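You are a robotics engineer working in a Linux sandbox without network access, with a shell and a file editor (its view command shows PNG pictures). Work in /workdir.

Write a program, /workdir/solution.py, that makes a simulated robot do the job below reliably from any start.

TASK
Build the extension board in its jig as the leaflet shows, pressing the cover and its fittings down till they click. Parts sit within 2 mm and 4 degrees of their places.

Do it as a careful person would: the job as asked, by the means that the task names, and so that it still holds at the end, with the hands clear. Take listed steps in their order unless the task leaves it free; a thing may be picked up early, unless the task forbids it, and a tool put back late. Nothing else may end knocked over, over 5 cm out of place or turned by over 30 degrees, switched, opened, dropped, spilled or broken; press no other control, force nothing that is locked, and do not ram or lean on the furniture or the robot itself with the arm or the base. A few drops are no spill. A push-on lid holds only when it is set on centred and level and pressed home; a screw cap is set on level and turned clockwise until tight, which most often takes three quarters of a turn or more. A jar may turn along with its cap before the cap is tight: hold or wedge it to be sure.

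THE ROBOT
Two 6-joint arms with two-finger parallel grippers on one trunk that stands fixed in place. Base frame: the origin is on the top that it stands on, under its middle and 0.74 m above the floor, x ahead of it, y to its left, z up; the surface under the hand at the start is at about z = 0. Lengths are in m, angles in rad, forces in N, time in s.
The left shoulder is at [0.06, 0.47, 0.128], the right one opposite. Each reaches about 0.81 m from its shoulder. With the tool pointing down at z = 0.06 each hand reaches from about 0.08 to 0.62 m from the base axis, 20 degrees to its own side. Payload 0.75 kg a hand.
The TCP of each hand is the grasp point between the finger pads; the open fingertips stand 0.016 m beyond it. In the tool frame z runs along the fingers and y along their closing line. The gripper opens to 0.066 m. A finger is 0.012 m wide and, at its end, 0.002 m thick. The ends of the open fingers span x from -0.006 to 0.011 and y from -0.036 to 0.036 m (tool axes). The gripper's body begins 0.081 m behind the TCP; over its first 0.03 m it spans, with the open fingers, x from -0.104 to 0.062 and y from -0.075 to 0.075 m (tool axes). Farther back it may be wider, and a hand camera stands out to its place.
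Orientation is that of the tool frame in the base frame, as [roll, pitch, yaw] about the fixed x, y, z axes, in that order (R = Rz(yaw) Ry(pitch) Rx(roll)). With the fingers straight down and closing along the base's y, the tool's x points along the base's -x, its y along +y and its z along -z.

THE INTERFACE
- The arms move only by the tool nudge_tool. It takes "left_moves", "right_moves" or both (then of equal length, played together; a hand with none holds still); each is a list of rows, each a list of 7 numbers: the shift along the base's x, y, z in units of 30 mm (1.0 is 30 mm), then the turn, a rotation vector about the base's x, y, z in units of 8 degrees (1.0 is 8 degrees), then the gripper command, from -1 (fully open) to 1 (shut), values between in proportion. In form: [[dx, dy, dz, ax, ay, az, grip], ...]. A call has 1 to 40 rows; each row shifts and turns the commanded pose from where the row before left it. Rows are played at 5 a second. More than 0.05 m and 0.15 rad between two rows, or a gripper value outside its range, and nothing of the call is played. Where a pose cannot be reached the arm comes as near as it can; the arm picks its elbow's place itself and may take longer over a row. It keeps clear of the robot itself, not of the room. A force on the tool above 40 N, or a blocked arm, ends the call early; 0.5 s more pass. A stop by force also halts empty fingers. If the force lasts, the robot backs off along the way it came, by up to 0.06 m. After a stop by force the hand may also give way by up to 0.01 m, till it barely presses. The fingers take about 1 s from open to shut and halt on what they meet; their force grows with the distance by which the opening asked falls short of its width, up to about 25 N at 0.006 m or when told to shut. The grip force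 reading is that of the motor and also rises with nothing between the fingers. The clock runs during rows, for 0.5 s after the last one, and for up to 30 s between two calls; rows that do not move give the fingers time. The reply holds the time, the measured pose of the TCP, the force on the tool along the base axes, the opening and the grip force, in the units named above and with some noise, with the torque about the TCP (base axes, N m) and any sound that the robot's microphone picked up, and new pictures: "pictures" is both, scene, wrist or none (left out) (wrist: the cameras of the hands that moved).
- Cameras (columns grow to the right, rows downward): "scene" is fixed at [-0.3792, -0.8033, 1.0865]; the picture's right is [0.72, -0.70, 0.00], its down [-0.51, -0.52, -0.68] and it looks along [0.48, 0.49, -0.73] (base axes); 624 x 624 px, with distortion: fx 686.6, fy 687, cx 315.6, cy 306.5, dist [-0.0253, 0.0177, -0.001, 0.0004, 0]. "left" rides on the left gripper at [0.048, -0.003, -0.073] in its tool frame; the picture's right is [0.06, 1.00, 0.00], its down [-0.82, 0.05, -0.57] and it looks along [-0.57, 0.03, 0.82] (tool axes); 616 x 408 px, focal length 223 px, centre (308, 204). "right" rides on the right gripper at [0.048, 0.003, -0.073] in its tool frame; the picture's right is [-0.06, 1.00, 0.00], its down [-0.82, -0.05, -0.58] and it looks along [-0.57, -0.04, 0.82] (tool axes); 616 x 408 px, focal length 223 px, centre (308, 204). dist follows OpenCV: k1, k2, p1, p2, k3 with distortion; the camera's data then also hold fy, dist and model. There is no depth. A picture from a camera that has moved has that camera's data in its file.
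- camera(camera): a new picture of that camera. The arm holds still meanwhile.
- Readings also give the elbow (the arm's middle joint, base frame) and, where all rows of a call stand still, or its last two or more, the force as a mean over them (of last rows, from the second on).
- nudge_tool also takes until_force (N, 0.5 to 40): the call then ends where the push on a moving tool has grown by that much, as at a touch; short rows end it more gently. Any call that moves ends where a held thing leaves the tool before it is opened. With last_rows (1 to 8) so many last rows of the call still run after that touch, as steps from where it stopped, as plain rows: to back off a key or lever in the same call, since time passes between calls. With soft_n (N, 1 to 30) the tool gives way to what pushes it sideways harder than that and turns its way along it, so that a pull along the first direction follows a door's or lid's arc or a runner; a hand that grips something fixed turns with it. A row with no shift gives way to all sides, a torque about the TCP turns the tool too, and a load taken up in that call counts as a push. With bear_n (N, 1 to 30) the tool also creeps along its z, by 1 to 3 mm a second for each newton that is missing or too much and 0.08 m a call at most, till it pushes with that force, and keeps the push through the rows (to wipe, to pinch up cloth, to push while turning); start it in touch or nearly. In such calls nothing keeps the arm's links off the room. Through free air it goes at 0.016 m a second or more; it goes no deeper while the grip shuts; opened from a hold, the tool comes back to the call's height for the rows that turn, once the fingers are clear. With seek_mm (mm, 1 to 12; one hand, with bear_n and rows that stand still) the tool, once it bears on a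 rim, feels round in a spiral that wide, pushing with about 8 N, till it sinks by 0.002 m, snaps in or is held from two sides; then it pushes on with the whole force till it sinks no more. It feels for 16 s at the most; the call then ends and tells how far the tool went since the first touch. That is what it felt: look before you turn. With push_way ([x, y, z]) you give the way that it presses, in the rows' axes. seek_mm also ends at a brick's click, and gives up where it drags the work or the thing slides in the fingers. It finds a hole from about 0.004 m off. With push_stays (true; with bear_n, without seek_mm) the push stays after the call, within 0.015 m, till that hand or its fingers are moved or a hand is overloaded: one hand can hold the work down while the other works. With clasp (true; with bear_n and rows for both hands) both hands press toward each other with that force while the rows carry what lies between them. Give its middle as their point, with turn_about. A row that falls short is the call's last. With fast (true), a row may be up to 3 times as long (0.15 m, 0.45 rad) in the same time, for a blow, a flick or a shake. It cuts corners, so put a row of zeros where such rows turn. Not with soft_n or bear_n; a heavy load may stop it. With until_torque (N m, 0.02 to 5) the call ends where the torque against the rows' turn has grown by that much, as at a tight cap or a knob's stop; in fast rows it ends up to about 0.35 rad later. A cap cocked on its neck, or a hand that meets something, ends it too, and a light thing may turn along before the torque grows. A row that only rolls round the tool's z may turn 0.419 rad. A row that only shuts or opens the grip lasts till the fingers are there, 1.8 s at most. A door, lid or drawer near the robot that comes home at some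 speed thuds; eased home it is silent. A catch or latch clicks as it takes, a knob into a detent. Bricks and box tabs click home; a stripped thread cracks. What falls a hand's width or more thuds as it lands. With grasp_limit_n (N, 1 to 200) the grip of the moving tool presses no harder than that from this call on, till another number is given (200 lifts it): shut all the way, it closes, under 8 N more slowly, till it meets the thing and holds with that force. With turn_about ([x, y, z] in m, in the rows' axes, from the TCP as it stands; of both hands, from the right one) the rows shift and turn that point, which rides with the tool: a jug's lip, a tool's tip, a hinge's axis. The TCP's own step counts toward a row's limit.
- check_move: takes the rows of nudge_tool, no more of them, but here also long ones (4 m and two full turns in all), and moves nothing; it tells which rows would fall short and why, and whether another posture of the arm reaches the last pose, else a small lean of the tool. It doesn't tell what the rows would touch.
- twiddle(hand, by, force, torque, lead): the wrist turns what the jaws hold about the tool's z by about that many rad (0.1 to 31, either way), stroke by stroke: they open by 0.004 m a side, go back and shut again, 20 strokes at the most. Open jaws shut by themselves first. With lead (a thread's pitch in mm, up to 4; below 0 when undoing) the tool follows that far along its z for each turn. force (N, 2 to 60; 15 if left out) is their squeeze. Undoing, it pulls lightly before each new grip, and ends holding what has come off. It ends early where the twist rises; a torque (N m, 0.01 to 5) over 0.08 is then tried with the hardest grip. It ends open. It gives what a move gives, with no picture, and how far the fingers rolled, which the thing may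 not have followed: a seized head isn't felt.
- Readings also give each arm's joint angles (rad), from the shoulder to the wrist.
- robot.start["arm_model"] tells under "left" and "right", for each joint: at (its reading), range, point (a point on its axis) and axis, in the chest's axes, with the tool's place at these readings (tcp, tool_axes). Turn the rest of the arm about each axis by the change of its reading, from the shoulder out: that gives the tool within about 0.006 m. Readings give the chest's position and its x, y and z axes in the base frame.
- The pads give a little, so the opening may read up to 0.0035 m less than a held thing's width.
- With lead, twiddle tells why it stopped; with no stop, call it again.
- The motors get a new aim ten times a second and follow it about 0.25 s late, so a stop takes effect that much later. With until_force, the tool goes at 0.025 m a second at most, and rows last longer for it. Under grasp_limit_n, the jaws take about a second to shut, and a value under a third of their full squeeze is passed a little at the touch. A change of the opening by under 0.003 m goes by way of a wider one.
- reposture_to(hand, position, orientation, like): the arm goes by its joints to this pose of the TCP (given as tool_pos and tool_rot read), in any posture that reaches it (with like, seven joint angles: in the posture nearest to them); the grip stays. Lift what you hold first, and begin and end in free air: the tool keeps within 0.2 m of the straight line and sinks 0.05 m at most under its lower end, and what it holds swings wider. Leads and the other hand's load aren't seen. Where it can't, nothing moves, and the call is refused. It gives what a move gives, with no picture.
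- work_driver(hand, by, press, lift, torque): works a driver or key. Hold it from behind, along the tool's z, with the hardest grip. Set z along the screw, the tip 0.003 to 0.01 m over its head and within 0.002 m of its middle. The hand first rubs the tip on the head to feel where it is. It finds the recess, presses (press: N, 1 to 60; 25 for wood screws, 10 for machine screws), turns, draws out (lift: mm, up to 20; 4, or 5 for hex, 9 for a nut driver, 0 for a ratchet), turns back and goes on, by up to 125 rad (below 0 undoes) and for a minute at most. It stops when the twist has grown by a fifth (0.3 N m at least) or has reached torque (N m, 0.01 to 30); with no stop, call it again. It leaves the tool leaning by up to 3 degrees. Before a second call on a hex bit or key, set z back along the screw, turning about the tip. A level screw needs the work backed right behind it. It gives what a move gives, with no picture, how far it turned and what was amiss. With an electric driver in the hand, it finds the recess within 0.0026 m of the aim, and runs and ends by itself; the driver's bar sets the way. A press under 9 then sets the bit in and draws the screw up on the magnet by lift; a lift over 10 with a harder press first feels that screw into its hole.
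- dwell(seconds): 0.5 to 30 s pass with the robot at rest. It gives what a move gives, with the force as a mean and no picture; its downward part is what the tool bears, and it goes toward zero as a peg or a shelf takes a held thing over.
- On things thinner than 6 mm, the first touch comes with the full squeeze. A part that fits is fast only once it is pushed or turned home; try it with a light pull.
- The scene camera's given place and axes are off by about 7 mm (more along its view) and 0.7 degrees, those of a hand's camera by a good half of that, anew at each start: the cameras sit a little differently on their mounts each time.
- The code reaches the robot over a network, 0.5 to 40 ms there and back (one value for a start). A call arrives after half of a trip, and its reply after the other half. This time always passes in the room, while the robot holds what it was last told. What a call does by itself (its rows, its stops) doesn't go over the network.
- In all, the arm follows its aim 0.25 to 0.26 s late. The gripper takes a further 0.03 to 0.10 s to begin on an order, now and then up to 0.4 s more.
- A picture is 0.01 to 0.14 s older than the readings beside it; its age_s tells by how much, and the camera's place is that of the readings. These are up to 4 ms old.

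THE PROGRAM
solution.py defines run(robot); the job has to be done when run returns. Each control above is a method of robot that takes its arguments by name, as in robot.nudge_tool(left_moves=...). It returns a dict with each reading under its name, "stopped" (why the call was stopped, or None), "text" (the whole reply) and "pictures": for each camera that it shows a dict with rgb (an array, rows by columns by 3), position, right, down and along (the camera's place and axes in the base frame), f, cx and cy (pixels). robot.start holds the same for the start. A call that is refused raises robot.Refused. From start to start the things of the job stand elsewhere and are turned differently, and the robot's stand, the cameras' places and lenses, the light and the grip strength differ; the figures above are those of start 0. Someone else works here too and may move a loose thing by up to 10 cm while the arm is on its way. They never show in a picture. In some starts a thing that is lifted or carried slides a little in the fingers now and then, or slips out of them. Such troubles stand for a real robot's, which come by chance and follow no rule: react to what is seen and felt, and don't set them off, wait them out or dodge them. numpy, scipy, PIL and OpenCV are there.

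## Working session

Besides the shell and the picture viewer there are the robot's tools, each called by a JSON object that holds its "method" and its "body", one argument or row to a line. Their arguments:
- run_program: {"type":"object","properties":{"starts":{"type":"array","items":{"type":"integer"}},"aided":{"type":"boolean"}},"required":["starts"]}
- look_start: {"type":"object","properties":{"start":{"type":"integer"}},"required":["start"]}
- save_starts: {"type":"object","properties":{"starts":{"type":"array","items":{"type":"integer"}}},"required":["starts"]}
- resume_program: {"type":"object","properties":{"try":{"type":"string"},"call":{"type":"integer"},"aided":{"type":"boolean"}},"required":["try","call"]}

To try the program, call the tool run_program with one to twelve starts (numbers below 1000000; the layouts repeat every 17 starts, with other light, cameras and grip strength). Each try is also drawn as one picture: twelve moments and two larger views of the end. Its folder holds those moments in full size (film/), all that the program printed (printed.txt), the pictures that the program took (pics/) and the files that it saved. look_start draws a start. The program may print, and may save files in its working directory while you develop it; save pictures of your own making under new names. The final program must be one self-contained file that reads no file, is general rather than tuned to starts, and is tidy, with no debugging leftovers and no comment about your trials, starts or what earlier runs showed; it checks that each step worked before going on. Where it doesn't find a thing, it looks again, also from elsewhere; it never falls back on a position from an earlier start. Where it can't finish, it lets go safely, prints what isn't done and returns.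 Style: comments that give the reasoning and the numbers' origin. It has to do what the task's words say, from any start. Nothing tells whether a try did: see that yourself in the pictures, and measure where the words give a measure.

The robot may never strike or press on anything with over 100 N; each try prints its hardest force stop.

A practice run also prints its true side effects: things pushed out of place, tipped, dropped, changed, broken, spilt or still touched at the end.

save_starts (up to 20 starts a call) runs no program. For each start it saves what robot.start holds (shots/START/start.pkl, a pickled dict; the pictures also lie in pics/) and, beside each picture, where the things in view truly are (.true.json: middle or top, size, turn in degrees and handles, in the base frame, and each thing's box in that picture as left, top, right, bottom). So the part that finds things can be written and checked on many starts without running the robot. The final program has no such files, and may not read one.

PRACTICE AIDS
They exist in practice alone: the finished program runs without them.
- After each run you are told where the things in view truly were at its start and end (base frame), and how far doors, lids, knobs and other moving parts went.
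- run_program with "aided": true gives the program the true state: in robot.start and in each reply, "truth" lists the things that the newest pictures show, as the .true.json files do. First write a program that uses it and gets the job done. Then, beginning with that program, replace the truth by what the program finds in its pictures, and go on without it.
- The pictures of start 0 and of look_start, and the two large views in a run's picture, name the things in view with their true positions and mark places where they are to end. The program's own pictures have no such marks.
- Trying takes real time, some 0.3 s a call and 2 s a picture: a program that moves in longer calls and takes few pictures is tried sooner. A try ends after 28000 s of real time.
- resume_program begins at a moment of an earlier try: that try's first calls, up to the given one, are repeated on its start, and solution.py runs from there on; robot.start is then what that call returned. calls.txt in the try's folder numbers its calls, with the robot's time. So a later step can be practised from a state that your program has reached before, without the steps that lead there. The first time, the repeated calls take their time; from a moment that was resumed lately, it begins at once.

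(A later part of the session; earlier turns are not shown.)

```bash
cd /workdir; cat src/h_room.py
```

```text
from g_calibration import *
#<
# ---------------------------------------------------------------------------------------------
# The room as boxes, the hand as points, and the choice of grasps and ways that keep them apart.
# ---------------------------------------------------------------------------------------------

NEAR = 20       # mm beyond which an obstacle is of no concern
CRUISE = 40     # least height of a travelling hand: over any loose part, wherever it was put
# What stands of the robot on the table, as (x, y, radius, height): the mast, and for each arm its
# base plate and column.
FIXTURES = ((0, 0, 58, 110), (-25, 0, 57, 600),
            (40, 470, 108, 24), (60, 470, 72, 180), (40, -470, 108, 24), (60, -470, 72, 180))
# The robot itself keeps its hands out of this space round each column's foot, as check_move tells.
SHUNNED = ((65, 470, 109, 78), (65, -470, 109, 78))
# The jig is part of the bench, which is therefore given in its frame: the middle and half size of the
# top and of the wall behind it, and the lamps' posts at its far corners.
BENCH, WALL = ((0, 30), (600, 400)), ((0, 480), (1500, 50))
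POSTS = ((575, 380), (-575, 380), (-645, 380))


class Thing:
    """One object with its best known pose."""

    def __init__(self, rest, T):
        self.kind, self.rest, self.T = rest.kind, rest, T
        self.sighting = None     # the best one: (arm, joint angles, pose in the camera)
        self.distance = np.inf   # from which that was taken
        self.merit = 0           # how well it has matched at best
        self.confirmed = None, 0  # the last picture that it was fitted to, and how well it matched
        self.lead = 0            # by how much its present turn has matched better than any other
        self.doubt = None        # if it may lie tilted: the covariance of its pose, in the base frame
        self.seat = None         # its pose in the board's frame, once it is built in


def box_points(low, high, spacing):
    """Points on the edges and faces of a box."""
    axes = [np.linspace(a, b, int((b - a) / spacing) + 2) for a, b in zip(low, high)]
    points = np.stack(np.meshgrid(*axes), -1).reshape(-1, 3)
    return points[((points == low) | (points == high)).any(1)]


# The gripper's rail, its two camera brackets and the wrist, within the stated outline.
GRIPPER = np.vstack([box_points(low, high, 22) for low, high in (
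    ((-28, -76, -111), (28, 76, -66)), ((-104, -26, -125), (64, 26, -72)), ((-45, -45, -230), (45, 45, -125)))])


@functools.lru_cache(64)
def hand_points(gap):
    points = [GRIPPER]
    for side, (mesh, place) in zip(FINGERS, finger_body(gap)):
        root, tip = carry(place, mesh.faces[0][0][::-1]), carry(place, mesh.faces[-1][0])
        for share in (0, 0.07, 0.14, 0.22, 0.31, 0.42, 0.55, 0.75, 1):
            ring = tip + share * (root - tip)
            points += [ring, (ring + np.roll(ring, 1, 0)) / 2]
        points.append(carriage_corners(gap, side))
    return np.vstack(points)


def load_points(kind):
    return box_points(kind.mesh.low, kind.mesh.high, 14)


def overlap(a, b):
    """Whether two parts are taken to lie deep in each other."""
    def share(inner, outer):
        mesh, points = outer.kind.mesh, carry(inv(outer.T) @ inner.T @ inv(inner.rest.T), inner.rest.probes - 3 * Z)
        return ((points > mesh.low - 3) & (points < mesh.high + 1)).all(1).mean()

    stacked = a.kind is not b.kind and (a.kind in (SHELL, COVER) or b.kind in (SHELL, COVER))
    return bool(a.kind.grips and b.kind.grips) and not stacked and max(share(a, b), share(b, a)) > 0.4


class Room:
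    def __init__(self):
        self.things, self.random = [], np.random.default_rng(0)

    def holds(self, points, margin=10):
        """Whether these points lie on the bench, within the stretch that the arms serve."""
        held = (np.abs(points[:, :2] - (320, 0)) < (350, 740)).all(1)
        for jig in self.loose(JIG):
            held &= (np.abs(carry(inv(jig.T), points[:, :3])[:, :2] - BENCH[0]) + margin < BENCH[1]).all(1)
        return held

    def fixtures(self):
        return FIXTURES + tuple((*carry(jig.T, [x, y, 0])[:2], 18, 900) for jig in self.loose(JIG) for x, y in POSTS)

    def loose(self, kind):
        return [thing for thing in self.things if thing.kind is kind and thing.seat is None]

    def built(self):
        return [thing for thing in self.things if thing.seat is not None]

    def height(self, points, kind):
        """The height at which a part's foot would rest at these points."""
        height = np.zeros(len(points))
        for thing in self.things if kind.grips else ():
            if thing.kind in (STAND, BLOCK, JIG) or thing.kind in (SHELL, COVER) and thing.seat is not None:
                low, high = thing.kind.mesh.blocks[0]
                local = carry(inv(thing.T), points[:, :3])[:, :2]
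                over = ((local > low[:2]) & (local < high[:2])).all(1)
                sunk = 0
                if thing.kind is RACKS.get(kind):  # a strip fits its slot only with its middle at the slot's
                    sunk = SLOT * (np.abs(local[over, 0]) < 25) if thing.kind is STAND else kind.depth
                height[over] = np.maximum(height[over], thing.T[2, 3] + high[2] - sunk)
        return height

    def dropped(self, kind, T):
        """The pose in which a part comes to lie from T: over all else, with its middle lowest."""
        mesh = kind.mesh
        middle = carry(T, (mesh.low + mesh.high) / 2)
        points = np.vstack([carry(T, mesh.corners + share * (mesh.successors - mesh.corners)) - middle
                            for share in np.arange(0, 1, min(12 / kind.radius, 0.5))])
        # A brush of 1.5 mm with an edge may be an error of the position, so the part is shrunk by that.
        inner = (points @ T[:3, :3] * (1 - 3 / (mesh.high - mesh.low))) @ T[:3, :3].T + middle
        sky = View.from_above(1)
        below = [(thing.kind.mesh, inv(sky.camera) @ thing.T) for thing in self.things
                 if thing.kind is not LEAFLET and (thing.kind is not kind or thing.seat is not None)]
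        ground = np.maximum(sky.camera[2, 3] - sky.cast(below, sky.project(carry(inv(sky.camera), inner)))[1], 0)
        z, a, b = optimize.linprog([1, 0, 0], -np.c_[np.ones(len(points)), points[:, :2]], points[:, 2] - ground,
                                   bounds=[(0, None), (-0.6, 0.6), (-0.6, 0.6)]).x
        return pose(np.r_[middle[:2], z], rot(np.arctan([b, -a, 0]))) @ pose(-middle) @ T

    def obstacles(self, skip=()):
        """Boxes, some with rounded upright edges: (pose of the middle, half size, rounding)."""
        boxes = [(flat(x, y), (0, 0, height), radius) for x, y, radius, height in self.fixtures() + SHUNNED]
        boxes += [(jig.T @ flat(*WALL[0]), (*WALL[1], 900), 0) for jig in self.loose(JIG)]
        for thing in self.things:
            if thing.kind is LEAFLET:  # its leaning face and its prop, 8 mm thicker than they are
                face = thing.T @ pose(turn=rot(-X * LEAFLET_LEAN))
                boxes += [(face @ pose((0, 5, 153)), (218, 13, 161), 0),
                          (thing.T @ pose((0, 140, 0)), (218, 61, 150), 0)]
            elif thing not in skip:
                boxes += [(thing.T @ pose((low + high) / 2), (high - low) / 2, 0)
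                          for low, high in thing.kind.mesh.blocks]
        return Obstacles(boxes)

    def free_spots(self, thing, rest):
        """Poses on bare table near a thing, with 25 mm round it for the fingers."""
        corners = carry(rest.T, thing.kind.mesh.corners)
        half = np.r_[corners.max(0)[:2] + 15, 0]
        ground, obstacles = box_points(5 * Z - half, 5 * Z + half, 12), self.obstacles([thing])
        places = [(x, y) for x in range(120, 500, 30) for y in range(-570, 571, 30)]
        spots = []
        for x, y in sorted(places, key=lambda place: np.linalg.norm(thing.T[:2, 3] - place)):
            yaw = self.random.uniform(0, np.pi)
            for turn in (yaw, yaw + QUARTER):
                points = carry(flat(x, y, 0, turn), ground)
                if (obstacles.gaps(points)[1:] > 10).all() and self.holds(points, 60).all():
                    spots += [flat(x, y, 0, turn + half_turn) @ rest.T for half_turn in (0, np.pi)]
            if len(spots) >= (80 if rest.upright else 8):
                break
        return spots


class Obstacles:
    def __init__(self, boxes):
        poses, self.halves, self.roundings = (np.array(column, float) for column in zip(*boxes))
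        self.turns, self.middles = poses[:, :3, :3], poses[:, :3, 3]
        self.extents = np.einsum("bij,bj->bi", np.abs(self.turns), self.halves) + NEAR + self.roundings[:, None]

    def gaps(self, points):
        """The points' least distance from the table and from each box near them."""
        gaps, low, high = [points[:, 2].min()], points.min(0), points.max(0)
        for b in np.flatnonzero(((self.middles - self.extents < high) & (self.middles + self.extents > low)).all(1)):
            near = points[(np.abs(points - self.middles[b]) < self.extents[b]).all(1)]
            if len(near):
                out = np.abs((near - self.middles[b]) @ self.turns[b]) - self.halves[b]
                side = (np.hypot(*np.maximum(out[:, :2], 0).T) + np.minimum(out[:, :2].max(1), 0)
                        - self.roundings[b])
                out = np.c_[side, out[:, 2]]
                gaps.append((np.hypot(*np.maximum(out, 0).T) + np.minimum(out.max(1), 0)).min())
        return np.array(gaps)

    def crowding(self, points):
        """A cost that is slight for gaps over 4 mm and grows steeply as they close."""
        return np.exp(np.minimum((2 - self.gaps(points)) / 1.2, 12)).sum()

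    def opening(self, tool, width):
        """(cost, opening) of the fingers round a part: they like 8 mm a side and make do with 3.5."""
        openings = [(penalty, min(width + extra, WIDEST)) for extra, penalty in ((16, 0), (12, 0.1), (7, 0.7))]
        return min((penalty + self.crowding(carry(tool, hand_points(opening))), opening)
                   for penalty, opening in openings)


def raised(T, height):
    return pose(Z * height) @ T


def joint_path(arm, corners):
    """Joint angles through these postures, in rows of at most 25 mm and 0.11 rad."""
    path = []
    for a, b in zip(corners, corners[1:]):
        poses = [arm.tool_at(a + share * (b - a)) for share in np.linspace(0, 1, 5)]
        steps = np.array([to_twist(inv(p) @ q) for p, q in zip(poses, poses[1:])])
        count = int(4 * max(np.linalg.norm(steps[:, :3], axis=1).max() / 25,
                            np.linalg.norm(steps[:, 3:], axis=1).max() / 0.11) + 0.99)
        path += [a + (b - a) * k / count for k in range(1, count + 1)]
    return path or corners[-1:]


def plan_way(arm, goal, obstacles, points):
    """The shortest of many ways to a pose that keeps `points` of the tool 15 mm off everything."""
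    random = np.random.default_rng(0)

    def clearance(path):
        cloud = np.vstack([carry(arm.tool_at(q), points) for q in path])
        return min(obstacles.gaps(cloud).min(), cloud[:, 2].min() - CRUISE + 15)

    def above(T, q, height):
        higher = arm.joints(arm.within_reach(raised(T, height))) if height > 0 else q
        return q + wrap(higher - q)

    # From close quarters the way leads straight up first; into them, straight down.
    ends = (arm.tool, arm.q), (goal, arm.joints(goal))
    clear = [max((above(T, q, height) for height in range(0, 90, 10)), key=lambda q: min(clearance([q]), 12))
             for T, q in ends]
    wanted, heights = min(15, clearance(clear) - 2), [arm.tool_at(q)[2, 3] for q in clear]
    ways = [clear]
    for level in min(heights) + np.arange(0, 200, 12):
        up, down = (above(T, q, max(level, height) - T[2, 3]) for (T, q), height in zip(ends, heights))
        ways.append([up, down])
        for _ in range(12):
            # Detours, with the wrist's roll done early, late or at a spot where a long part has room.
            waist = (up[0] + down[0]) / 2 + random.uniform(-1, 1) * (abs(up[0] - down[0]) / 2 + 0.3)
            place = arm.shoulder * [1, 1, 0] + rot(Z * waist) @ [random.uniform(190, 520), 0, level]
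            via = arm.joints(arm.within_reach(pose(place, DOWN)))
            rolls = [np.r_[via[:5], up[5] + share * (down[5] - up[5])]
                     for share in np.sort(np.clip(random.uniform(-0.7, 1.7, 2), 0, 1))]
            ways.append([up, *rolls, down])

    def length(corners):
        places = [arm.tool_at(q)[:3, 3] for q in (clear[0], *corners, clear[1])]
        return np.linalg.norm(np.diff(places, axis=0) * [1, 1, 2], axis=1).sum()

    best = (-np.inf, None)
    for corners in sorted(ways, key=length):
        room = clearance(joint_path(arm, [clear[0], *corners, clear[1]]))
        best = max(best, (room, corners), key=lambda entry: entry[0])
        if best[0] >= wanted:
            break
    if best[0] < min(wanted, 3):
        raise Setback(f"the {arm.hand} arm has no clear way")
    return joint_path(arm, [arm.q, *best[1], ends[1][1]])


class Grasp:
    """One way to hold a part: `tool` is the tool's pose in the part's frame."""

    def __init__(self, tips, turn, width, lean, cost):
        self.width, self.cost = width, cost
        self.tool = pose(tips, rot(Z * turn) @ rot(Y * lean) @ DOWN) @ pose(-FINGERTIP)


@functools.cache
def grasps_of(kind, upright):
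    """An upright part is held as it will be built in; a fallen one anyhow, by its upper part."""
    if upright:
        slides = np.array([0, -0.5, 0.5, -1, 1]) * kind.slide if kind.slide else [0]
        # The corner of a leaning fingertip, 5 mm from its middle, hangs lower.
        return [Grasp(kind.grip_at + [slide, 0, 5 * abs(np.sin(lean))], turn + flip, width, lean, (slide / 35) ** 2)
                for turn, width in kind.grips for flip in (0, np.pi)
                for lean in np.arange(-36, 37, 6) * DEG for slide in slides]
    grips = [(QUARTER, 16)] if kind in STRIPS.values() else kind.grips  # a strip's tab, by its ends
    return [Grasp(kind.grip_at + 4 * Z - rot(Z * (turn + flip)) @ rot(Y * lean) @ Z * depth,
                  turn + flip, width, lean, cost)
            for turn, width in grips for flip in (0, np.pi) for lean in np.arange(-180, 180, 5) * DEG
            for depth, cost in ((3, 0), (1, 1.5), (-1, 5))]


def strain(arm, T):
    """A cost for leaning, for working near a joint's end, and for doing again what has gone wrong."""
    lean = np.pi - tilt_of(T)
    if lean > 56 * DEG:  # the gripper's body would meet the table
        return np.inf
    spare = min(arm.spare(T), arm.spare(raised(T, 30)))
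    repeats = sum(np.linalg.norm((T - other)[:2, 3]) < 70 and np.trace(T[:3, :3] @ other[:3, :3].T) > 2.85
                  for other in arm.mishaps)  # a trace of 2.85 is a turn of 22 degrees
    return np.inf if spare < 0.03 else 0.06 / spare + (lean / (17 * DEG)) ** 2 + 0.4 * repeats ** 3


Transfer = collections.namedtuple("Transfer", "cost arm grasp opening target")


def plan_transfer(arms, thing, targets, obstacles, kept=None):
    """The best way to bring a thing to one of `targets`. The grasp of the `kept` one is preferred."""
    options = []
    for arm, grasp in itertools.product(arms, grasps_of(thing.kind, thing.rest.upright)):
        cost = grasp.cost + strain(arm, thing.T @ grasp.tool) - (bool(kept) and kept[1:3] == (arm, grasp))
        if cost < np.inf:
            options += [(cost + strain(arm, T @ grasp.tool), arm, grasp, T) for T in targets]

    taking = functools.cache(lambda grasp: obstacles.opening(thing.T @ grasp.tool, grasp.width))
    best = Transfer(np.inf, None, None, None, None)
    for cost, arm, grasp, T in sorted(options, key=lambda option: option[0]):
        if cost >= best.cost:
            break
        cost += taking(grasp)[0]
        if cost < best.cost:
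            cost += obstacles.opening(raised(T, 2.5 * thing.kind.clicks) @ grasp.tool, grasp.width)[0]
        if cost < best.cost:
            best = Transfer(cost, arm, grasp, taking(grasp)[1], T)
    return best
```

```bash
cd /workdir; cat src/i_search.py
```

```text
from h_room import *
#<
# ---------------------------------------------------------------------------------------------
# Finding things. A pose is judged by probes: points on the thing's top, which should show its
# colours where nothing known explains them, and points round it, which should show what is known.
# ---------------------------------------------------------------------------------------------

def likeness(pixels, colour, ceiling=np.inf, slack=0.07, darkest=0.5, brightest=1.7):
    """1 for pixels that have this colour in some light; 0.6 where the hue is `slack` rad off.

    A channel that is at the `ceiling` may be brighter in truth, and so says nothing about the light.
    """
    free = colour * (pixels < ceiling)
    scale = np.clip(((pixels * free).sum(-1) + brightest) / ((colour * free).sum(-1) + 1), darkest, brightest)
    miss = ((pixels - np.minimum(scale[..., None] * colour, ceiling)) ** 2).sum(-1)
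    return np.exp(-0.5 * miss / (16 + slack ** 2 * (pixels ** 2).sum(-1)))


def command(camera, places, radius=0):
    """How well a camera makes out things at these places: 0 too far or too slanting, 1 well."""
    way = camera[:3, 3] - places[:, :3]
    distance = np.linalg.norm(way, axis=1)
    return np.clip(np.minimum((560 + radius / 2 - distance) / 160, (way[:, 2] / distance - 0.45) / 0.3), 0, 1)


class Rest:
    """One way for a thing to lie on a level surface: `T` is its pose over the point (0, 0, 0)."""

    def __init__(self, kind, turn):
        corners = kind.mesh.corners @ turn.T
        low, high = corners.min(0), corners.max(0)
        self.kind, self.upright = kind, turn[2, 2] > 0.9
        self.T = pose(-np.r_[(low + high)[:2] / 2, low[2]], turn)
        half, self.top = (high - low)[:2] / 2, (high - low)[2]
        self.radius = np.linalg.norm(half)
        pitch = np.clip(self.radius / 100, 0.25, 0.7)  # about 200 pixels to its length
        eye = View.from_above(pitch)
        grid = np.stack(np.meshgrid(*[np.arange(-h, h) for h in half / pitch + 2]), -1)
        colour, depth, owner = eye.cast([(kind.mesh, inv(eye.camera) @ self.T)], grid.reshape(-1, 2))
        self.palette, label = np.unique(colour.round(), axis=0, return_inverse=True)
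        label = label.reshape(grid.shape[:2])
        inner = ndimage.distance_transform_edt(ndimage.morphological_gradient(label, 2) == 0) * pitch
        # Probes keep off the blurred borders, and small patches of colour get more than their share.
        height = np.where(owner == 0, eye.camera[2, 3] - depth, np.inf)
        weight = (np.minimum(inner + pitch / 2, 3).ravel() ** 2 * np.exp(np.minimum(height, 25) / 20)
                  * (height < 85) * (likeness(colour, TABLE, slack=0.02, darkest=0.3) < 0.9))
        weight /= np.sqrt(np.bincount(label.ravel(), weight) + 1e-9)[label.ravel()]
        chosen = np.searchsorted(np.cumsum(weight), (np.arange(PROBES) + 0.5) / PROBES * weight.sum())
        self.probes = carry(eye.camera, eye.rays(grid.reshape(-1, 2)[chosen]) * depth[chosen, None])
        self.labels = label.ravel()[chosen]
        # Each place round it is probed at its foot's height and at its top's: one of them is in sight.
        outline = oblong(*(2 * half + 8), 0, radius=min(half.min(), 6) + 3)
        run = np.r_[0, np.cumsum(np.linalg.norm(outline - np.roll(outline, -1, 0), axis=1))]
        ring = np.transpose([np.interp(np.arange(RING) / RING * run[-1], run, np.r_[c, c[0]]) for c in outline.T])
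        self.points = np.vstack([self.probes, ring, ring + Z * min(self.top, 30)])

    def place(self, T):
        """(x, y, z, yaw) of the spot that the thing lies on at pose T."""
        spot = T @ inv(self.T)
        return np.r_[spot[:3, 3], yaw_of(spot)]


PROBES, RING = 80, 24


@functools.cache
def rests_of(kind):
    """Upright first, then the ways in which a part may have fallen. Long ones don't stand on end."""
    turns = [0 * X]
    if kind.grips:
        turns += [X * QUARTER, X * np.pi]
    if kind.grips and kind.turns != ROUND:
        turns += [-X * QUARTER] + [Y * QUARTER, -Y * QUARTER] * int(kind.radius < 50)
    return [Rest(kind, rot(turn)) for turn in turns]


class Search:
    """Looks for things in one picture. `plain` is how well the known explains each pixel."""

    def __init__(self, view, room):
        self.view, self.room, self.scene = view, room, []
        self.random = np.random.default_rng(0)
        self.blind = view.hidden.copy()
        self.plain = likeness(view.rgb, np.float32(TABLE), view.ceiling, 0.033, 0.42)
        self.plain *= (view.rgb >= view.ceiling).sum(2) < 2  # those may as well belong to a white part
        v, u = np.nonzero((self.plain < 0.7) & ~self.blind)
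        eye, feet = view.camera[:3, 3], view.ground(np.c_[u, v], 0)
        for x, y, radius, height in room.fixtures():
            # The point of each ray, below the fixture's top, that comes nearest to its axis.
            way, off = eye[:2] - feet[:, :2], [x, y] - feet[:, :2]
            share = np.clip((way * off).sum(1) / (way * way).sum(1), 0, min(height / eye[2], 1))
            self.blind[v, u] |= np.hypot(*(off - share[:, None] * way).T) < radius + 5
        # The robot's outline is known only roughly, so whatever dark adjoins it is left out too.
        self.blind |= ndimage.binary_dilation(self.blind, iterations=12, mask=(view.rgb.max(2) < 75) & (self.plain < 0.7))
        self.spots, self.matches = np.nonzero((self.plain < 0.7) & ~self.blind), {}
        # Floor and walls lie outside the hull of the table's colour.
        table = cv2.findNonZero(cv2.erode(np.uint8((self.plain > 0.7) & ~self.blind), np.ones((7, 7))))
        self.table = np.zeros(self.blind.shape, np.uint8)
        if table is not None:
            cv2.fillConvexPoly(self.table, cv2.convexHull(table), 1)

    def match(self, colour):
        if tuple(colour) not in self.matches:
            self.matches[tuple(colour)] = likeness(self.view.rgb[self.spots], colour, self.view.ceiling)
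        return self.matches[tuple(colour)]

    def explain(self, items):
        """Takes in meshes with their poses in the camera, so that only what is new stands out."""
        view, (height, width) = self.view, self.blind.shape
        self.scene = self.scene + items
        grid = np.stack(np.meshgrid(np.arange(0, width, 2), np.arange(0, height, 2)), -1) + 0.5
        corners = view.project(np.vstack([carry(T, mesh.corners) for mesh, T in items]))
        inside = ((grid > corners.min(0) - 2) & (grid < corners.max(0) + 2)).all(-1)
        if not inside.any():
            return
        colour, owner = np.tile(np.float32(TABLE), inside.shape + (1,)), np.full(inside.shape, -1)
        colour[inside], _, owner[inside] = view.cast(items, grid[inside])
        near = cv2.resize(cv2.dilate(np.uint8(owner >= 0), np.ones((5, 5))), (width, height)) > 0
        if items[0][0] is LEAFLET.mesh:  # its drawings of the parts must not be taken for them
            self.blind |= near
            return
        tinted = colour.copy()
        for index in range(len(items)):  # the light and the exposure tint each thing a little
            own = (owner == index) & ~self.blind[::2, ::2]
            if own.sum() > 200:
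                gain = np.median(view.rgb[::2, ::2][own] / colour[own], axis=0) + 0.01
                tinted[owner == index] *= np.clip(gain / gain.mean(), 0.85, 1.15) * np.clip(gain.mean(), 0.7, 1.4)
        colour, tinted = (cv2.resize(image, (width, height)) for image in (colour, tinted))
        v, u = (index[near[self.spots]] for index in self.spots)
        for image, dv, du in ((colour, 0, 0), *((tinted, *step) for step in ((0, 0), (2, 0), (-2, 0), (0, 2), (0, -2)))):
            drawn = image[np.clip(v + dv, 0, height - 1), np.clip(u + du, 0, width - 1)]
            self.plain[v, u] = np.maximum(self.plain[v, u], likeness(view.rgb[v, u], drawn, view.ceiling, 0.06, 0.3, 1.6))
        self.plain[v, u] = np.maximum(self.plain[v, u], view.rgb[v, u].max(1) < 35)  # deep shadow

    def pixels(self, rest, places):
        """For each place (x, y, z, yaw), the rest's points as flat pixel indices, and which show."""
        view, (x, y, z) = self.view, np.float32(rest.points.T)
        place = np.float32(places).T[..., None]
        c, s = np.cos(place[3]), np.sin(place[3])
        world = (place[0] + c * x - s * y, place[1] + s * x + c * y, place[2] + z)
        right, down, along = (row[3] + sum(a * b for a, b in zip(row, world))
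                              for row in np.float32(inv(view.camera)[:3]))
        scale = np.float32(view.f) / np.maximum(along, 1)
        u, v = (np.int32(a * scale + np.float32(middle + 0.5)) for a, middle in zip((right, down), view.centre))
        shown = (u > 0) & (u < view.size[0]) & (v > 0) & (v < view.size[1])
        index = (v * view.size[0] + u) * shown
        return index, shown & ~self.blind.ravel()[index]

    def judge(self, rest, gains, places):
        """Each place's score, at most 1, and the share of its points that are in sight."""
        index, shown = self.pixels(rest, places)
        gain = (gains[rest.labels, index[:, :PROBES]] * shown[:, :PROBES]).sum(1)
        round_it = np.where(shown, self.plain.ravel()[index], -1)[:, PROBES:].reshape(-1, 2, RING).max(1)
        clutter = np.where(round_it < 0, 0, 1 - round_it).sum(1)
        top, ring = shown[:, :PROBES].mean(1), (round_it >= 0).mean(1)
        if rest.kind is LEAFLET:  # it hides what is round it
            clutter, ring = 0, top
        return (gain / PROBES / (top + 0.1) - 0.8 * clutter / RING / (ring + 0.1)) * 1.1, np.minimum(top, ring)

    def locate(self, rest, least_share, near=None, within=8, tried=(), any_turn=False):
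        """The best place, anywhere or `within` so many mm of a pose: (score, share in sight, pose)."""
        plain, random = self.plain[self.spots], self.random
        gains = np.tile(-0.6 * self.plain, (len(rest.palette), 1, 1))
        places = [np.zeros((0, 4))]
        for label in np.unique(rest.labels):
            gain = 0.25 + 0.75 * self.match(rest.palette[label]) - plain
            gains[label][self.spots] = np.maximum(gain, -0.6)
            # Guesses put a probe on a pixel of its colour, at any turn.
            v, u = (index[(gain > 0.6) & ~self.blind[self.spots]] for index in self.spots)
            feet = self.view.ground(np.c_[u, v], 0)
            fitting = (self.table[v, u] > 0) & self.room.holds(feet) & (command(self.view.camera, feet) > 0)
            if near is None and fitting.sum() > 5:
                probes = np.repeat(rest.probes[rest.labels == label], min(10 + fitting.sum() // 4, 25), 0)
                pick = random.choice(np.flatnonzero(fitting), len(probes))
                uv, yaw = np.c_[u[pick], v[pick]], random.uniform(-np.pi, np.pi, len(probes))
                if rest.kind is LEAFLET:  # it faces the robot
                    yaw = yaw / 6 - QUARTER
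                floor = self.room.height(self.view.ground(uv, probes[:, 2:]), rest.kind)
                spot = self.view.ground(uv, (probes[:, 2] + floor)[:, None])
                spot = spot[:, 0] + 1j * spot[:, 1] - (probes[:, 0] + 1j * probes[:, 1]) * np.exp(1j * yaw)
                places.append(np.c_[spot.real, spot.imag, floor, yaw])
        if near is not None:
            places.append(rest.place(near) + random.normal(size=(400, 4)) * random.uniform(0, 1, (400, 1))
                          * [within, within, 0, 0.1])
            places[-1][:, 3] += any_turn * random.uniform(-np.pi, np.pi, 400)
        places, gains = np.vstack(places), gains.reshape(len(gains), -1)
        # The best guesses breed, in ever finer steps. Unrelated ones are kept so as not to get stuck.
        for size in (0.12 * rest.radius + 2, 0.06 * rest.radius + 1.5, 0.02 * rest.radius + 1, 1, 0):
            places = places[self.room.holds(places) & (command(self.view.camera, places, rest.radius) > 0)]
            for T in tried:
                places = places[np.linalg.norm(places - rest.place(T), axis=1) > 25]
            places[:, 2] = self.room.height(places, rest.kind)
            if not len(places):
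                return 0, 0, None
            score, share = self.judge(rest, gains, places)
            # Where a picture leaves the place open, as along a half-seen part, the expected one wins.
            astray = 0 if near is None else np.linalg.norm((places - rest.place(near))[:, :2], axis=1) / within
            order = np.argsort(2 * np.maximum(least_share + 0.05 - share, 0) + 0.04 * astray - 0.2 * share - score)
            if not size or score[order[0]] < 0.05:
                break
            cells = np.round(places[order] / [3 * size, 3 * size, np.inf, 3 * size / rest.radius])
            places = places[order[np.sort(np.unique(cells[:200], axis=0, return_index=True)[1])[:12]]]
            # Copies turned end for end about the topmost probes keep a tab in place.
            pivot = rest.probes[rest.probes[:, 2] > rest.probes[:, 2].max() - 1, :2].mean(0) @ [1, 1j]
            shift = 2 * pivot * np.exp(1j * places[:3, 3])
            places = np.vstack([places, places[:3] + np.c_[shift.real, shift.imag, 0 * shift.real, np.pi + 0 * shift.real]])
            steps = random.normal(size=(360, 4)) * [size, size, 0, size / rest.radius]
            places = np.vstack([places, np.tile(places, (360, 1))[:360] + steps * random.uniform(0.2, 1, (360, 1))])
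        return score[order[0]], share[order[0]], flat(*places[order[0]]) @ rest.T
```

```bash
cd /workdir; cat src/j_lookout.py
```

```text
from i_search import *
#<
LOG = []  #dev
# ---------------------------------------------------------------------------------------------
# Keeping track: every picture confirms, moves, adds or removes things, and adds to the calibration.
# ---------------------------------------------------------------------------------------------

def about_grip(rest, angle):
    """The change of a thing's pose that turns it on the spot, about its middle or a strip's tab."""
    pivot = carry(rest.T, rest.kind.grip_at)
    return inv(rest.T) @ pose(pivot, rot(Z * angle)) @ pose(-pivot) @ rest.T


def turned_like(kind, T, model):
    """Of the poses that cannot be told from T, the one nearest to `model`."""
    yaw, step = yaw_of(inv(T) @ model), 2 * np.pi / kind.turns
    return T @ flat(0, 0, 0, yaw if kind.turns == ROUND else step * round(yaw / step))


Find = collections.namedtuple("Find", "merit rest fit lead askew")


def best_of(finds):
    """A plain face matches anything of its colour, so the finds with more edges are preferred."""
    most = max(find.fit.count for find in finds)
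    return max(finds, key=lambda find: find.merit - find.fit.quality * (1 - np.sqrt(find.fit.count / most)))


class Lookout:
    def __init__(self, arms, room):
        self.arms, self.room, self.calibration = arms, room, Calibration(arms)
        self.jig = self.board = None  # the jig, and the frame in which the parts have their places
        self.play = np.eye(4)         # between the two: the shell lies loosely between the stops
        self.tied = False             # whether both arms know the jig well enough to fit it unsought
        self.fallen = set()           # the kinds of which one may lie any way up
        self.gone = {}                # for a kind, the pose at which one was lost sight of

    def calibrate(self, view, fit, landmark):
        self.calibration.add(view, fit, landmark)
        if self.jig:
            self.set_board(self.calibration.jig, self.calibration.jig @ self.play)
        for thing in self.room.things:
            if thing.sighting:
                self.put_down(thing)
        for arm in self.arms:
            arm.carry_along()

    def set_board(self, jig, board):
        self.jig.T, self.board = jig, board
        for thing in self.room.built():
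            thing.T = board @ thing.seat

    def grounded(self, kind, T, camera):
        """The pose of an upright thing, slid along the line of sight onto what is under it."""
        sight = carry(T, np.r_[kind.grip_at[:2], min(kind.top, 20)]) - camera[:3, 3]
        foot = self.room.height(T[None, :3, 3], kind)[0]
        return flat(*(T[:3, 3] + sight * (foot - T[2, 3]) / sight[2]), yaw_of(T))

    def put_down(self, thing):
        """Sets a thing's pose from its sighting, by the present calibration."""
        arm, q, seen = thing.sighting
        camera = arm.tool_at(q) @ arm.mount
        thing.T = self.grounded(thing.kind, camera @ seen, camera) if thing.doubt is None else camera @ seen

    def forget(self, thing):
        self.room.things.remove(thing)
        self.gone[thing.kind] = thing.T

    def unseat(self, thing):
        """A part is not at its place after all, but probably lies tilted close by."""
        thing.seat, thing.lead, thing.distance = None, 0, 300
        thing.doubt = reframe(thing.T, spread(2, min(np.degrees(4 / thing.kind.radius), 8)))
        self.fallen.add(thing.kind)

    def see_fingers(self, arm):
        view, seen = arm.view(fingers=True), inv(arm.mount)
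        fit = fit_body(view, finger_body(arm.gap), seen, 2 * self.calibration.doubt(view, seen, "fingers"))
        if fit.quality > 0.45:
            self.calibrate(view, fit, "fingers")

    def rests(self, kind):
        return rests_of(kind) if kind in self.fallen else rests_of(kind)[:1]

    def askew(self, rest, T):
        """Whether a thing may lie tilted at this pose: on its side, or fallen against another."""
        kind = rest.kind
        return not rest.upright or kind in self.fallen and (
            self.room.obstacles(self.room.loose(kind)).gaps(carry(T, load_points(kind)))[1:] < 3).any()

    def fit_near(self, search, rest, T, askew):
        """Fits the edges of a thing that the search has placed at T, right to within 3 px."""
        view, kind = search.view, rest.kind
        seen, height = inv(view.camera) @ T, (T @ inv(rest.T))[2, 3]
        give = (5, 8) if askew else (0.5, 0.5) if height > 1 else (0.2, 0.2)  # in height and in tilt
        turn = 1 if kind.turns == ROUND and rest.upright else 20
        # Only large things show their distance better than the calibration knows it.
        doubt = (self.calibration.doubt(view, seen) * (2 if kind.gauge or kind is LEAFLET else 0.3)
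                 + reframe(inv(rest.T), spread((30, 30, give[0]), (give[1], give[1], turn))))
        points = carry(inv(rest.T), rest.probes)
        points = points[view.shows(view.project(carry(seen, points))) | (np.arange(PROBES) % 20 == 0)]
        J = np.transpose([(view.project(carry(seen @ from_twist(step), points))
                           - view.project(carry(seen, points))).ravel() / 1e-4 for step in 1e-4 * np.eye(6)])
        slack = max(3, 1.5 * view.f / np.linalg.norm(seen[:3, 3]))
        doubt = np.linalg.inv(np.linalg.inv(doubt) + J.T @ J / len(points) / slack ** 2)
        starts = [T]
        if askew:
            # It may lean on something, and then lies higher and nearer along the line of sight.
            middle, lying = carry(T, points.mean(0)), T
            for _ in range(3):
                sight = middle - view.camera[:3, 3]
                rise = carry(lying, points.mean(0))[2] - middle[2]
                lying = self.room.dropped(kind, pose(sight * rise / sight[2]) @ T)
            starts.append(lying)
        return max((fit_body(view, kind.body, inv(view.camera) @ start, doubt, search.scene) for start in starts),
                   key=lambda fit: fit.quality)

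    def fit_again(self, search, thing):
        """One picture says little about a tilted thing along its line of sight; earlier ones fill in."""
        view = search.view
        seen = inv(view.camera) @ thing.T
        doubt = 2 * reframe(inv(thing.T), thing.doubt) + self.calibration.doubt(view, seen)
        return fit_body(view, thing.kind.body, seen, doubt, search.scene)

    def appraise(self, search, rest, score, T, known=None):
        """Fits a thing at those turns that leave its outline alike. Returns the best, if it convinces.

        If it is a `known` thing, what earlier pictures have told of its turn and its tilt counts too.
        """
        kind, askew, lead = rest.kind, self.askew(rest, T), 0
        count = (4 if kind is SOCKET and abs(rest.T[2, 2]) > 0.9
                 else 2 if rest.upright and kind.turns == 1 and kind is not LEAFLET else 1)
        turns = [T @ about_grip(rest, 2 * np.pi * k / count) for k in range(count)]
        if rest.upright:
            turns = [self.grounded(kind, turn, search.view.camera) for turn in turns]
            turns = [turn for turn in turns if 1 < turn[2, 3] < 8] or turns  # sunk in a rack, if one is
        if known:
            turns.sort(key=lambda turn: apart(turn, known.T)[1])
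            lead = known.lead * (apart(turns[0], known.T) < [20, 15 * DEG]).all()
        fits = [self.fit_near(search, rest, turn, askew) for turn in turns]
        if known and known.doubt is not None and askew:
            fits[0] = max((self.fit_again(search, known), 0.05), (fits[0], 0), key=lambda e: e[0].quality + e[1])[0]
        merits = [fit.quality * np.sqrt(fit.count) for fit in fits] + [0]
        merits[0] += lead
        fit, lead = fits[np.argmax(merits[:-1])], np.diff(sorted(merits))[-1]
        # The limits lie between the values of true things and of what they can be mistaken for.
        least, total = {JIG: 0.35, FUSE: 0.45, BLOCK: 0.4}.get(kind, 0.3), 0.8
        if kind in STRIPS.values():  # thin, and its brass glints; only the tab tells which one it is
            least, total = 0.12, 0.62 if kind is STRIPS["black"] else 0.45
            tab = search.view.project(carry(fit.T, kind.grip_at + [[x, 0, z] for x in (-4, 0, 4) for z in (0, 4, 8)]))
            match = likeness(search.view.sample(tab[None])[0], kind.mesh.colours[-1], search.view.ceiling, 0.14, 0.3, 2)
            if np.sort(match * search.view.shows(tab))[4:].mean() < 0.35:  # its sides mirror what is round it
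                least = np.inf
        if known:  # it has passed them before
            least, total = 0.7 * least, total - 0.1
        good = fit.quality > least and score + fit.quality > total and (kind is not JIG or lead > 1)
        LOG.append(['fit' if good else 'reject', kind.name, rests_of(kind).index(rest), score, fit.quality, fit.count, lead, T[:3, 3]])  #dev
        # Most things stand upright, so another rest has to match clearly better.
        return Find(score + fit.quality + 0.05 * rest.upright, rest, fit, lead, askew) if good else None

    def adopt(self, search, thing, find):
        view, kind, fit = search.view, thing.kind, find.fit
        seen = turned_like(kind, fit.T, inv(view.camera) @ thing.T) if find.rest.upright else fit.T
        thing.rest, thing.lead = find.rest, find.lead
        thing.doubt = reframe(view.camera @ fit.T, fit.doubt) if find.askew else None
        thing.distance, thing.merit = np.linalg.norm(seen[:3, 3]), max(thing.merit, find.merit)
        thing.confirmed = view, find.merit
        search.explain([(kind.mesh, seen)])
        if kind is JIG:
            self.calibrate(view, fit, "jig")
            return
        thing.sighting = view.arm, view.q, seen
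        self.put_down(thing)
        if kind.gauge and not find.askew and thing.T[2, 3] < 1 and fit.quality > 0.45 and fit.count > 40:
            self.calibrate(view, fit, "table")

    def check(self, search, thing, closely):
        """Looks for a known thing near its place. It is forgotten if that place is plainly empty."""
        view, rest, kind = search.view, thing.rest, thing.kind
        place, seen = rest.place(thing.T)[None], inv(view.camera) @ thing.T
        in_sight, clear = search.pixels(rest, place)[1][0, :PROBES].mean(), command(view.camera, place, rest.radius)[0]
        if in_sight > 0.2 and clear > 0:
            error = np.sqrt(np.trace(self.calibration.doubt(view, seen, "jig")[:3, :3])) if self.jig else 20
            within, finds = min(6 + 1.5 * error + thing.distance / 80 + 6 * (thing.doubt is not None), 40), []
            score, share, T = search.locate(rest, min(0.8 * in_sight, 0.6), thing.T, within)
            shift = np.linalg.norm((rest.place(T) - place[0])[:2]) if score > 0.15 else np.inf
            there = shift < 2.5 * within
            if there:
                found = inv(view.camera) @ T
                if shift < 5 and score > 0.4:
                    seen = found
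                if share > 0.3 and (closely or shift > 8 or score < 0.4 or kind.radius > 100
                                    or np.linalg.norm(found[:3, 3]) < 0.85 * thing.distance):
                    finds.append(self.appraise(search, rest, score, T, thing))
                    there = score > 0.5
            if kind.grips and kind.radius > 80 and (closely or score < 0.5):
                # A long part that has been moved along itself still half matches at its old place.
                other_score, share, T = search.locate(rest, 0.35)
                if other_score > max(score + 0.1, 0.4) and share > 0.3:
                    finds.append(self.appraise(search, rest, other_score, T))
            if closely and kind in self.fallen:  # from afar, its way up and its turn may have been mistaken
                for other in rests_of(kind):
                    score, share, T = search.locate(other, 0.6, flat(*place[0]) @ other.T, within, any_turn=True)
                    if score > 0.25:
                        finds.append(self.appraise(search, other, score, T))
            if not there and not any(finds):  # the edges may show what the colours do not
                finds.append(self.appraise(search, rest, 0.25, thing.T, thing))
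            if any(finds):
                return self.adopt(search, thing, best_of([find for find in finds if find]))
            if not there and in_sight > 0.7 and clear > 0.7 and kind is not JIG:
                probes = carry(seen @ inv(rest.T), rest.probes)
                if (view.cast(search.scene, view.project(probes))[1] > probes[:, 2] - 12).mean() > 0.8:
                    LOG.append(['lost', kind.name, score, share, thing.T[:3, 3]])  #dev
                    return self.forget(thing)
        search.explain([(kind.mesh, seen)])

    def discover(self, search, kind):
        """Looks for a thing that is not known yet, and tells whether one was found."""
        least_share, finds = 0.3 if kind is LEAFLET else 0.5 if kind.radius > 100 else 0.75, []
        for rest in self.rests(kind):
            tried = []
            for _ in range(3 if rest.upright else 2):
                score, share, T = search.locate(rest, least_share, tried=tried)
                if score < 0.25:
                    break
                tried.append(T)
                find = share >= least_share and self.appraise(search, rest, score, T)
                # One more than there should be is either one that has been moved, or the truer find.
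                if find and (sum(thing.kind is kind for thing in self.room.things) < COUNTS[kind] or any(
                        np.linalg.norm((thing.T - T)[:2, 3]) < 130 or thing.merit < find.merit
                        for thing in self.room.loose(kind))):
                    finds.append(find)
                    break
        if not finds:
            return False
        find = best_of(finds)
        thing = Thing(find.rest, search.view.camera @ find.fit.T)
        # Two parts cannot fill the same space: the one that matches this picture better is kept.
        for other in [other for other in self.room.things if other.seat is None and overlap(thing, other)]:
            if other.confirmed[0] is search.view and other.confirmed[1] >= find.merit:
                return False
            LOG.append(['lost to overlap', other.kind.name, other.T[:3, 3]])  #dev
            self.forget(other)
        LOG.append(['new', kind.name, rests_of(kind).index(find.rest), find.merit, thing.T[:3, 3]])  #dev
        self.room.things.append(thing)
        if kind is JIG:
            self.jig, self.calibration.state[-3:] = thing, (*thing.T[:2, 3], yaw_of(thing.T))
        self.adopt(search, thing, find)
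        return True

    def register(self, view):
        """Fits the jig with all that is built into it, then the board alone. These poses, unlike the
        calibration's, hold to a few tenths of a millimetre near where the hand is now."""
        built, seen = self.room.built(), inv(view.camera) @ self.calibration.jig
        board = [(thing.kind.mesh, thing.seat) for thing in built]
        fit = fit_body(view, JIG.body + [(mesh, self.play @ seat) for mesh, seat in board], seen,
                       2 * self.calibration.doubt(view, seen, "jig"), self.scene(view, built + [self.jig]))
        trace('reg', fit.quality, fit.count, tw(inv(seen) @ fit.T))  #dev
        if fit.quality < 0.3 or fit.count < 40:
            return False
        self.calibrate(view, fit, "jig")
        self.set_board(view.camera @ fit.T, view.camera @ fit.T @ self.play)
        if board:
            alone = fit_body(view, board, fit.T @ self.play, spread((0.6, 0.6, 0.3), (0.2, 0.1, 0.25)),
                             self.scene(view, built))
            play = inv(fit.T) @ alone.T
            trace('board', alone.quality, alone.count, tw(play))  #dev
            if alone.quality > 0.3 and alone.count > 100:
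                self.play = flat(*np.clip(play[:2, 3], -1.5, 1.5), 0, yaw_of(play))
                self.set_board(self.jig.T, view.camera @ alone.T)
        return True

    def scene(self, view, without):
        return [(thing.kind.mesh, inv(view.camera) @ thing.T) for thing in self.room.things if thing not in without]

    def see_in_hand(self, arm, pushed=False):
        """Measures the held part's pose in the tool, and tells how well the picture matches it.

        The camera cannot tell a part that hangs lower from one shifted toward it. But its weight only
        lets a part sink and pivot between the pads; it is shifted only when it has been `pushed`.
        """
        view, thing = arm.view(), arm.held[0]
        kind, tips = thing.kind, inv(arm.mount @ arm.anchor) @ pose(FINGERTIP)
        up = arm.tool[2, :3]
        grip = tips @ pose(turn=rot(Y * np.arctan2(-up[0], -up[2])))  # y between the pads, z downward
        if arm.gap < 20:  # between close fingers, a part's top lies in their shadow
            view.toplight = 0.1
        pivot = 5 if pushed or kind.radius > 80 else 1
        held, slid = (fit_body(view, kind.body, arm.anchor, reframe(grip, doubt), self.scene(view, [thing]))
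                      for doubt in (spread((0.4, 0.3, 0.2), (0.2, 0.3, 0.6)),
                                    spread((2 if pushed else 0.3, 0.3, 3), (0.3, pivot, 0.7))))
        trace('hand', held.quality, slid.quality, held.count, tw(inv(arm.anchor @ grip) @ held.T @ grip), tw(inv(arm.anchor @ grip) @ slid.T @ grip), arm.gap)  #dev
        if slid.quality > max(held.quality + 0.1, 0.3):
            trace('EV slid')  #dev
            arm.anchor, held = slid.T, slid
        arm.held = thing, arm.mount @ (held.T if held.quality > 0.25 else arm.anchor)
        arm.carry_along()
        trace('truth', truth_of(thing, arm.reply))  #dev
        return held.quality

    def in_place(self, view, thing):
        """Whether a picture shows a part at its seat or on its catch, and not better somewhere beside."""
        self.register(view)
        kind, seen = thing.kind, inv(view.camera) @ thing.T
        # A part that has caught on a rim has one end up by its depth.
        tilt = min(np.degrees(kind.depth / kind.radius), 12)
        there, beside = (fit_body(view, kind.body, seen, doubt, self.scene(view, [thing])) for doubt in (
            spread((0.5, 0.5, 0.7), (0.4, min(tilt / 12, 0.4), 0.4)), spread((3, 1.5, 4), (4, tilt / 2, tilt / 3))))
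        off = np.abs(carry(inv(seen) @ beside.T, kind.mesh.corners) - kind.mesh.corners).max(0)
        trace('seat', kind.name, there.quality, beside.quality, there.count, off, tw(inv(seen) @ there.T), tw(inv(seen) @ beside.T))  #dev
        trace('truth', truth_of(thing, view.arm.reply))  #dev
        # A strip can wedge leaning in its channel, which puts the top of its tab 3 mm aside.
        if kind in STRIPS.values() and abs(carry(inv(seen) @ beside.T, kind.grip_at + 8 * Z)[1]) > 1.8:
            return False
        best = beside if (off < [3, 3, kind.proud + 1.5 if kind.clicks else 3]).all() else there
        return best.count > 20 and best.quality > max(beside.quality - 0.05, 0.2 if kind in STRIPS.values() else 0.3)

    def observe(self, view, target=None):
        search, kinds = Search(view, self.room), SOUGHT
        if self.tied:
            if command(view.camera, self.jig.T[None, :3, 3], JIG.radius) > 0:
                self.register(view)
            search.explain([(thing.kind.mesh, inv(view.camera) @ thing.T) for thing in [self.jig] + self.room.built()])
            kinds = [kind for kind in SOUGHT if kind is not JIG]
        for kind in kinds:
            for thing in sorted(self.room.loose(kind), key=lambda thing: thing is target):
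                self.check(search, thing, thing is target)
            for _ in range(COUNTS[kind] - sum(thing.kind is kind for thing in self.room.built())):
                if kind in (JIG, LEAFLET) and self.room.loose(kind) or not self.discover(search, kind):
                    break
        for entry in LOG: trace(*entry)  #dev
        LOG.clear()  #dev
        return search
```

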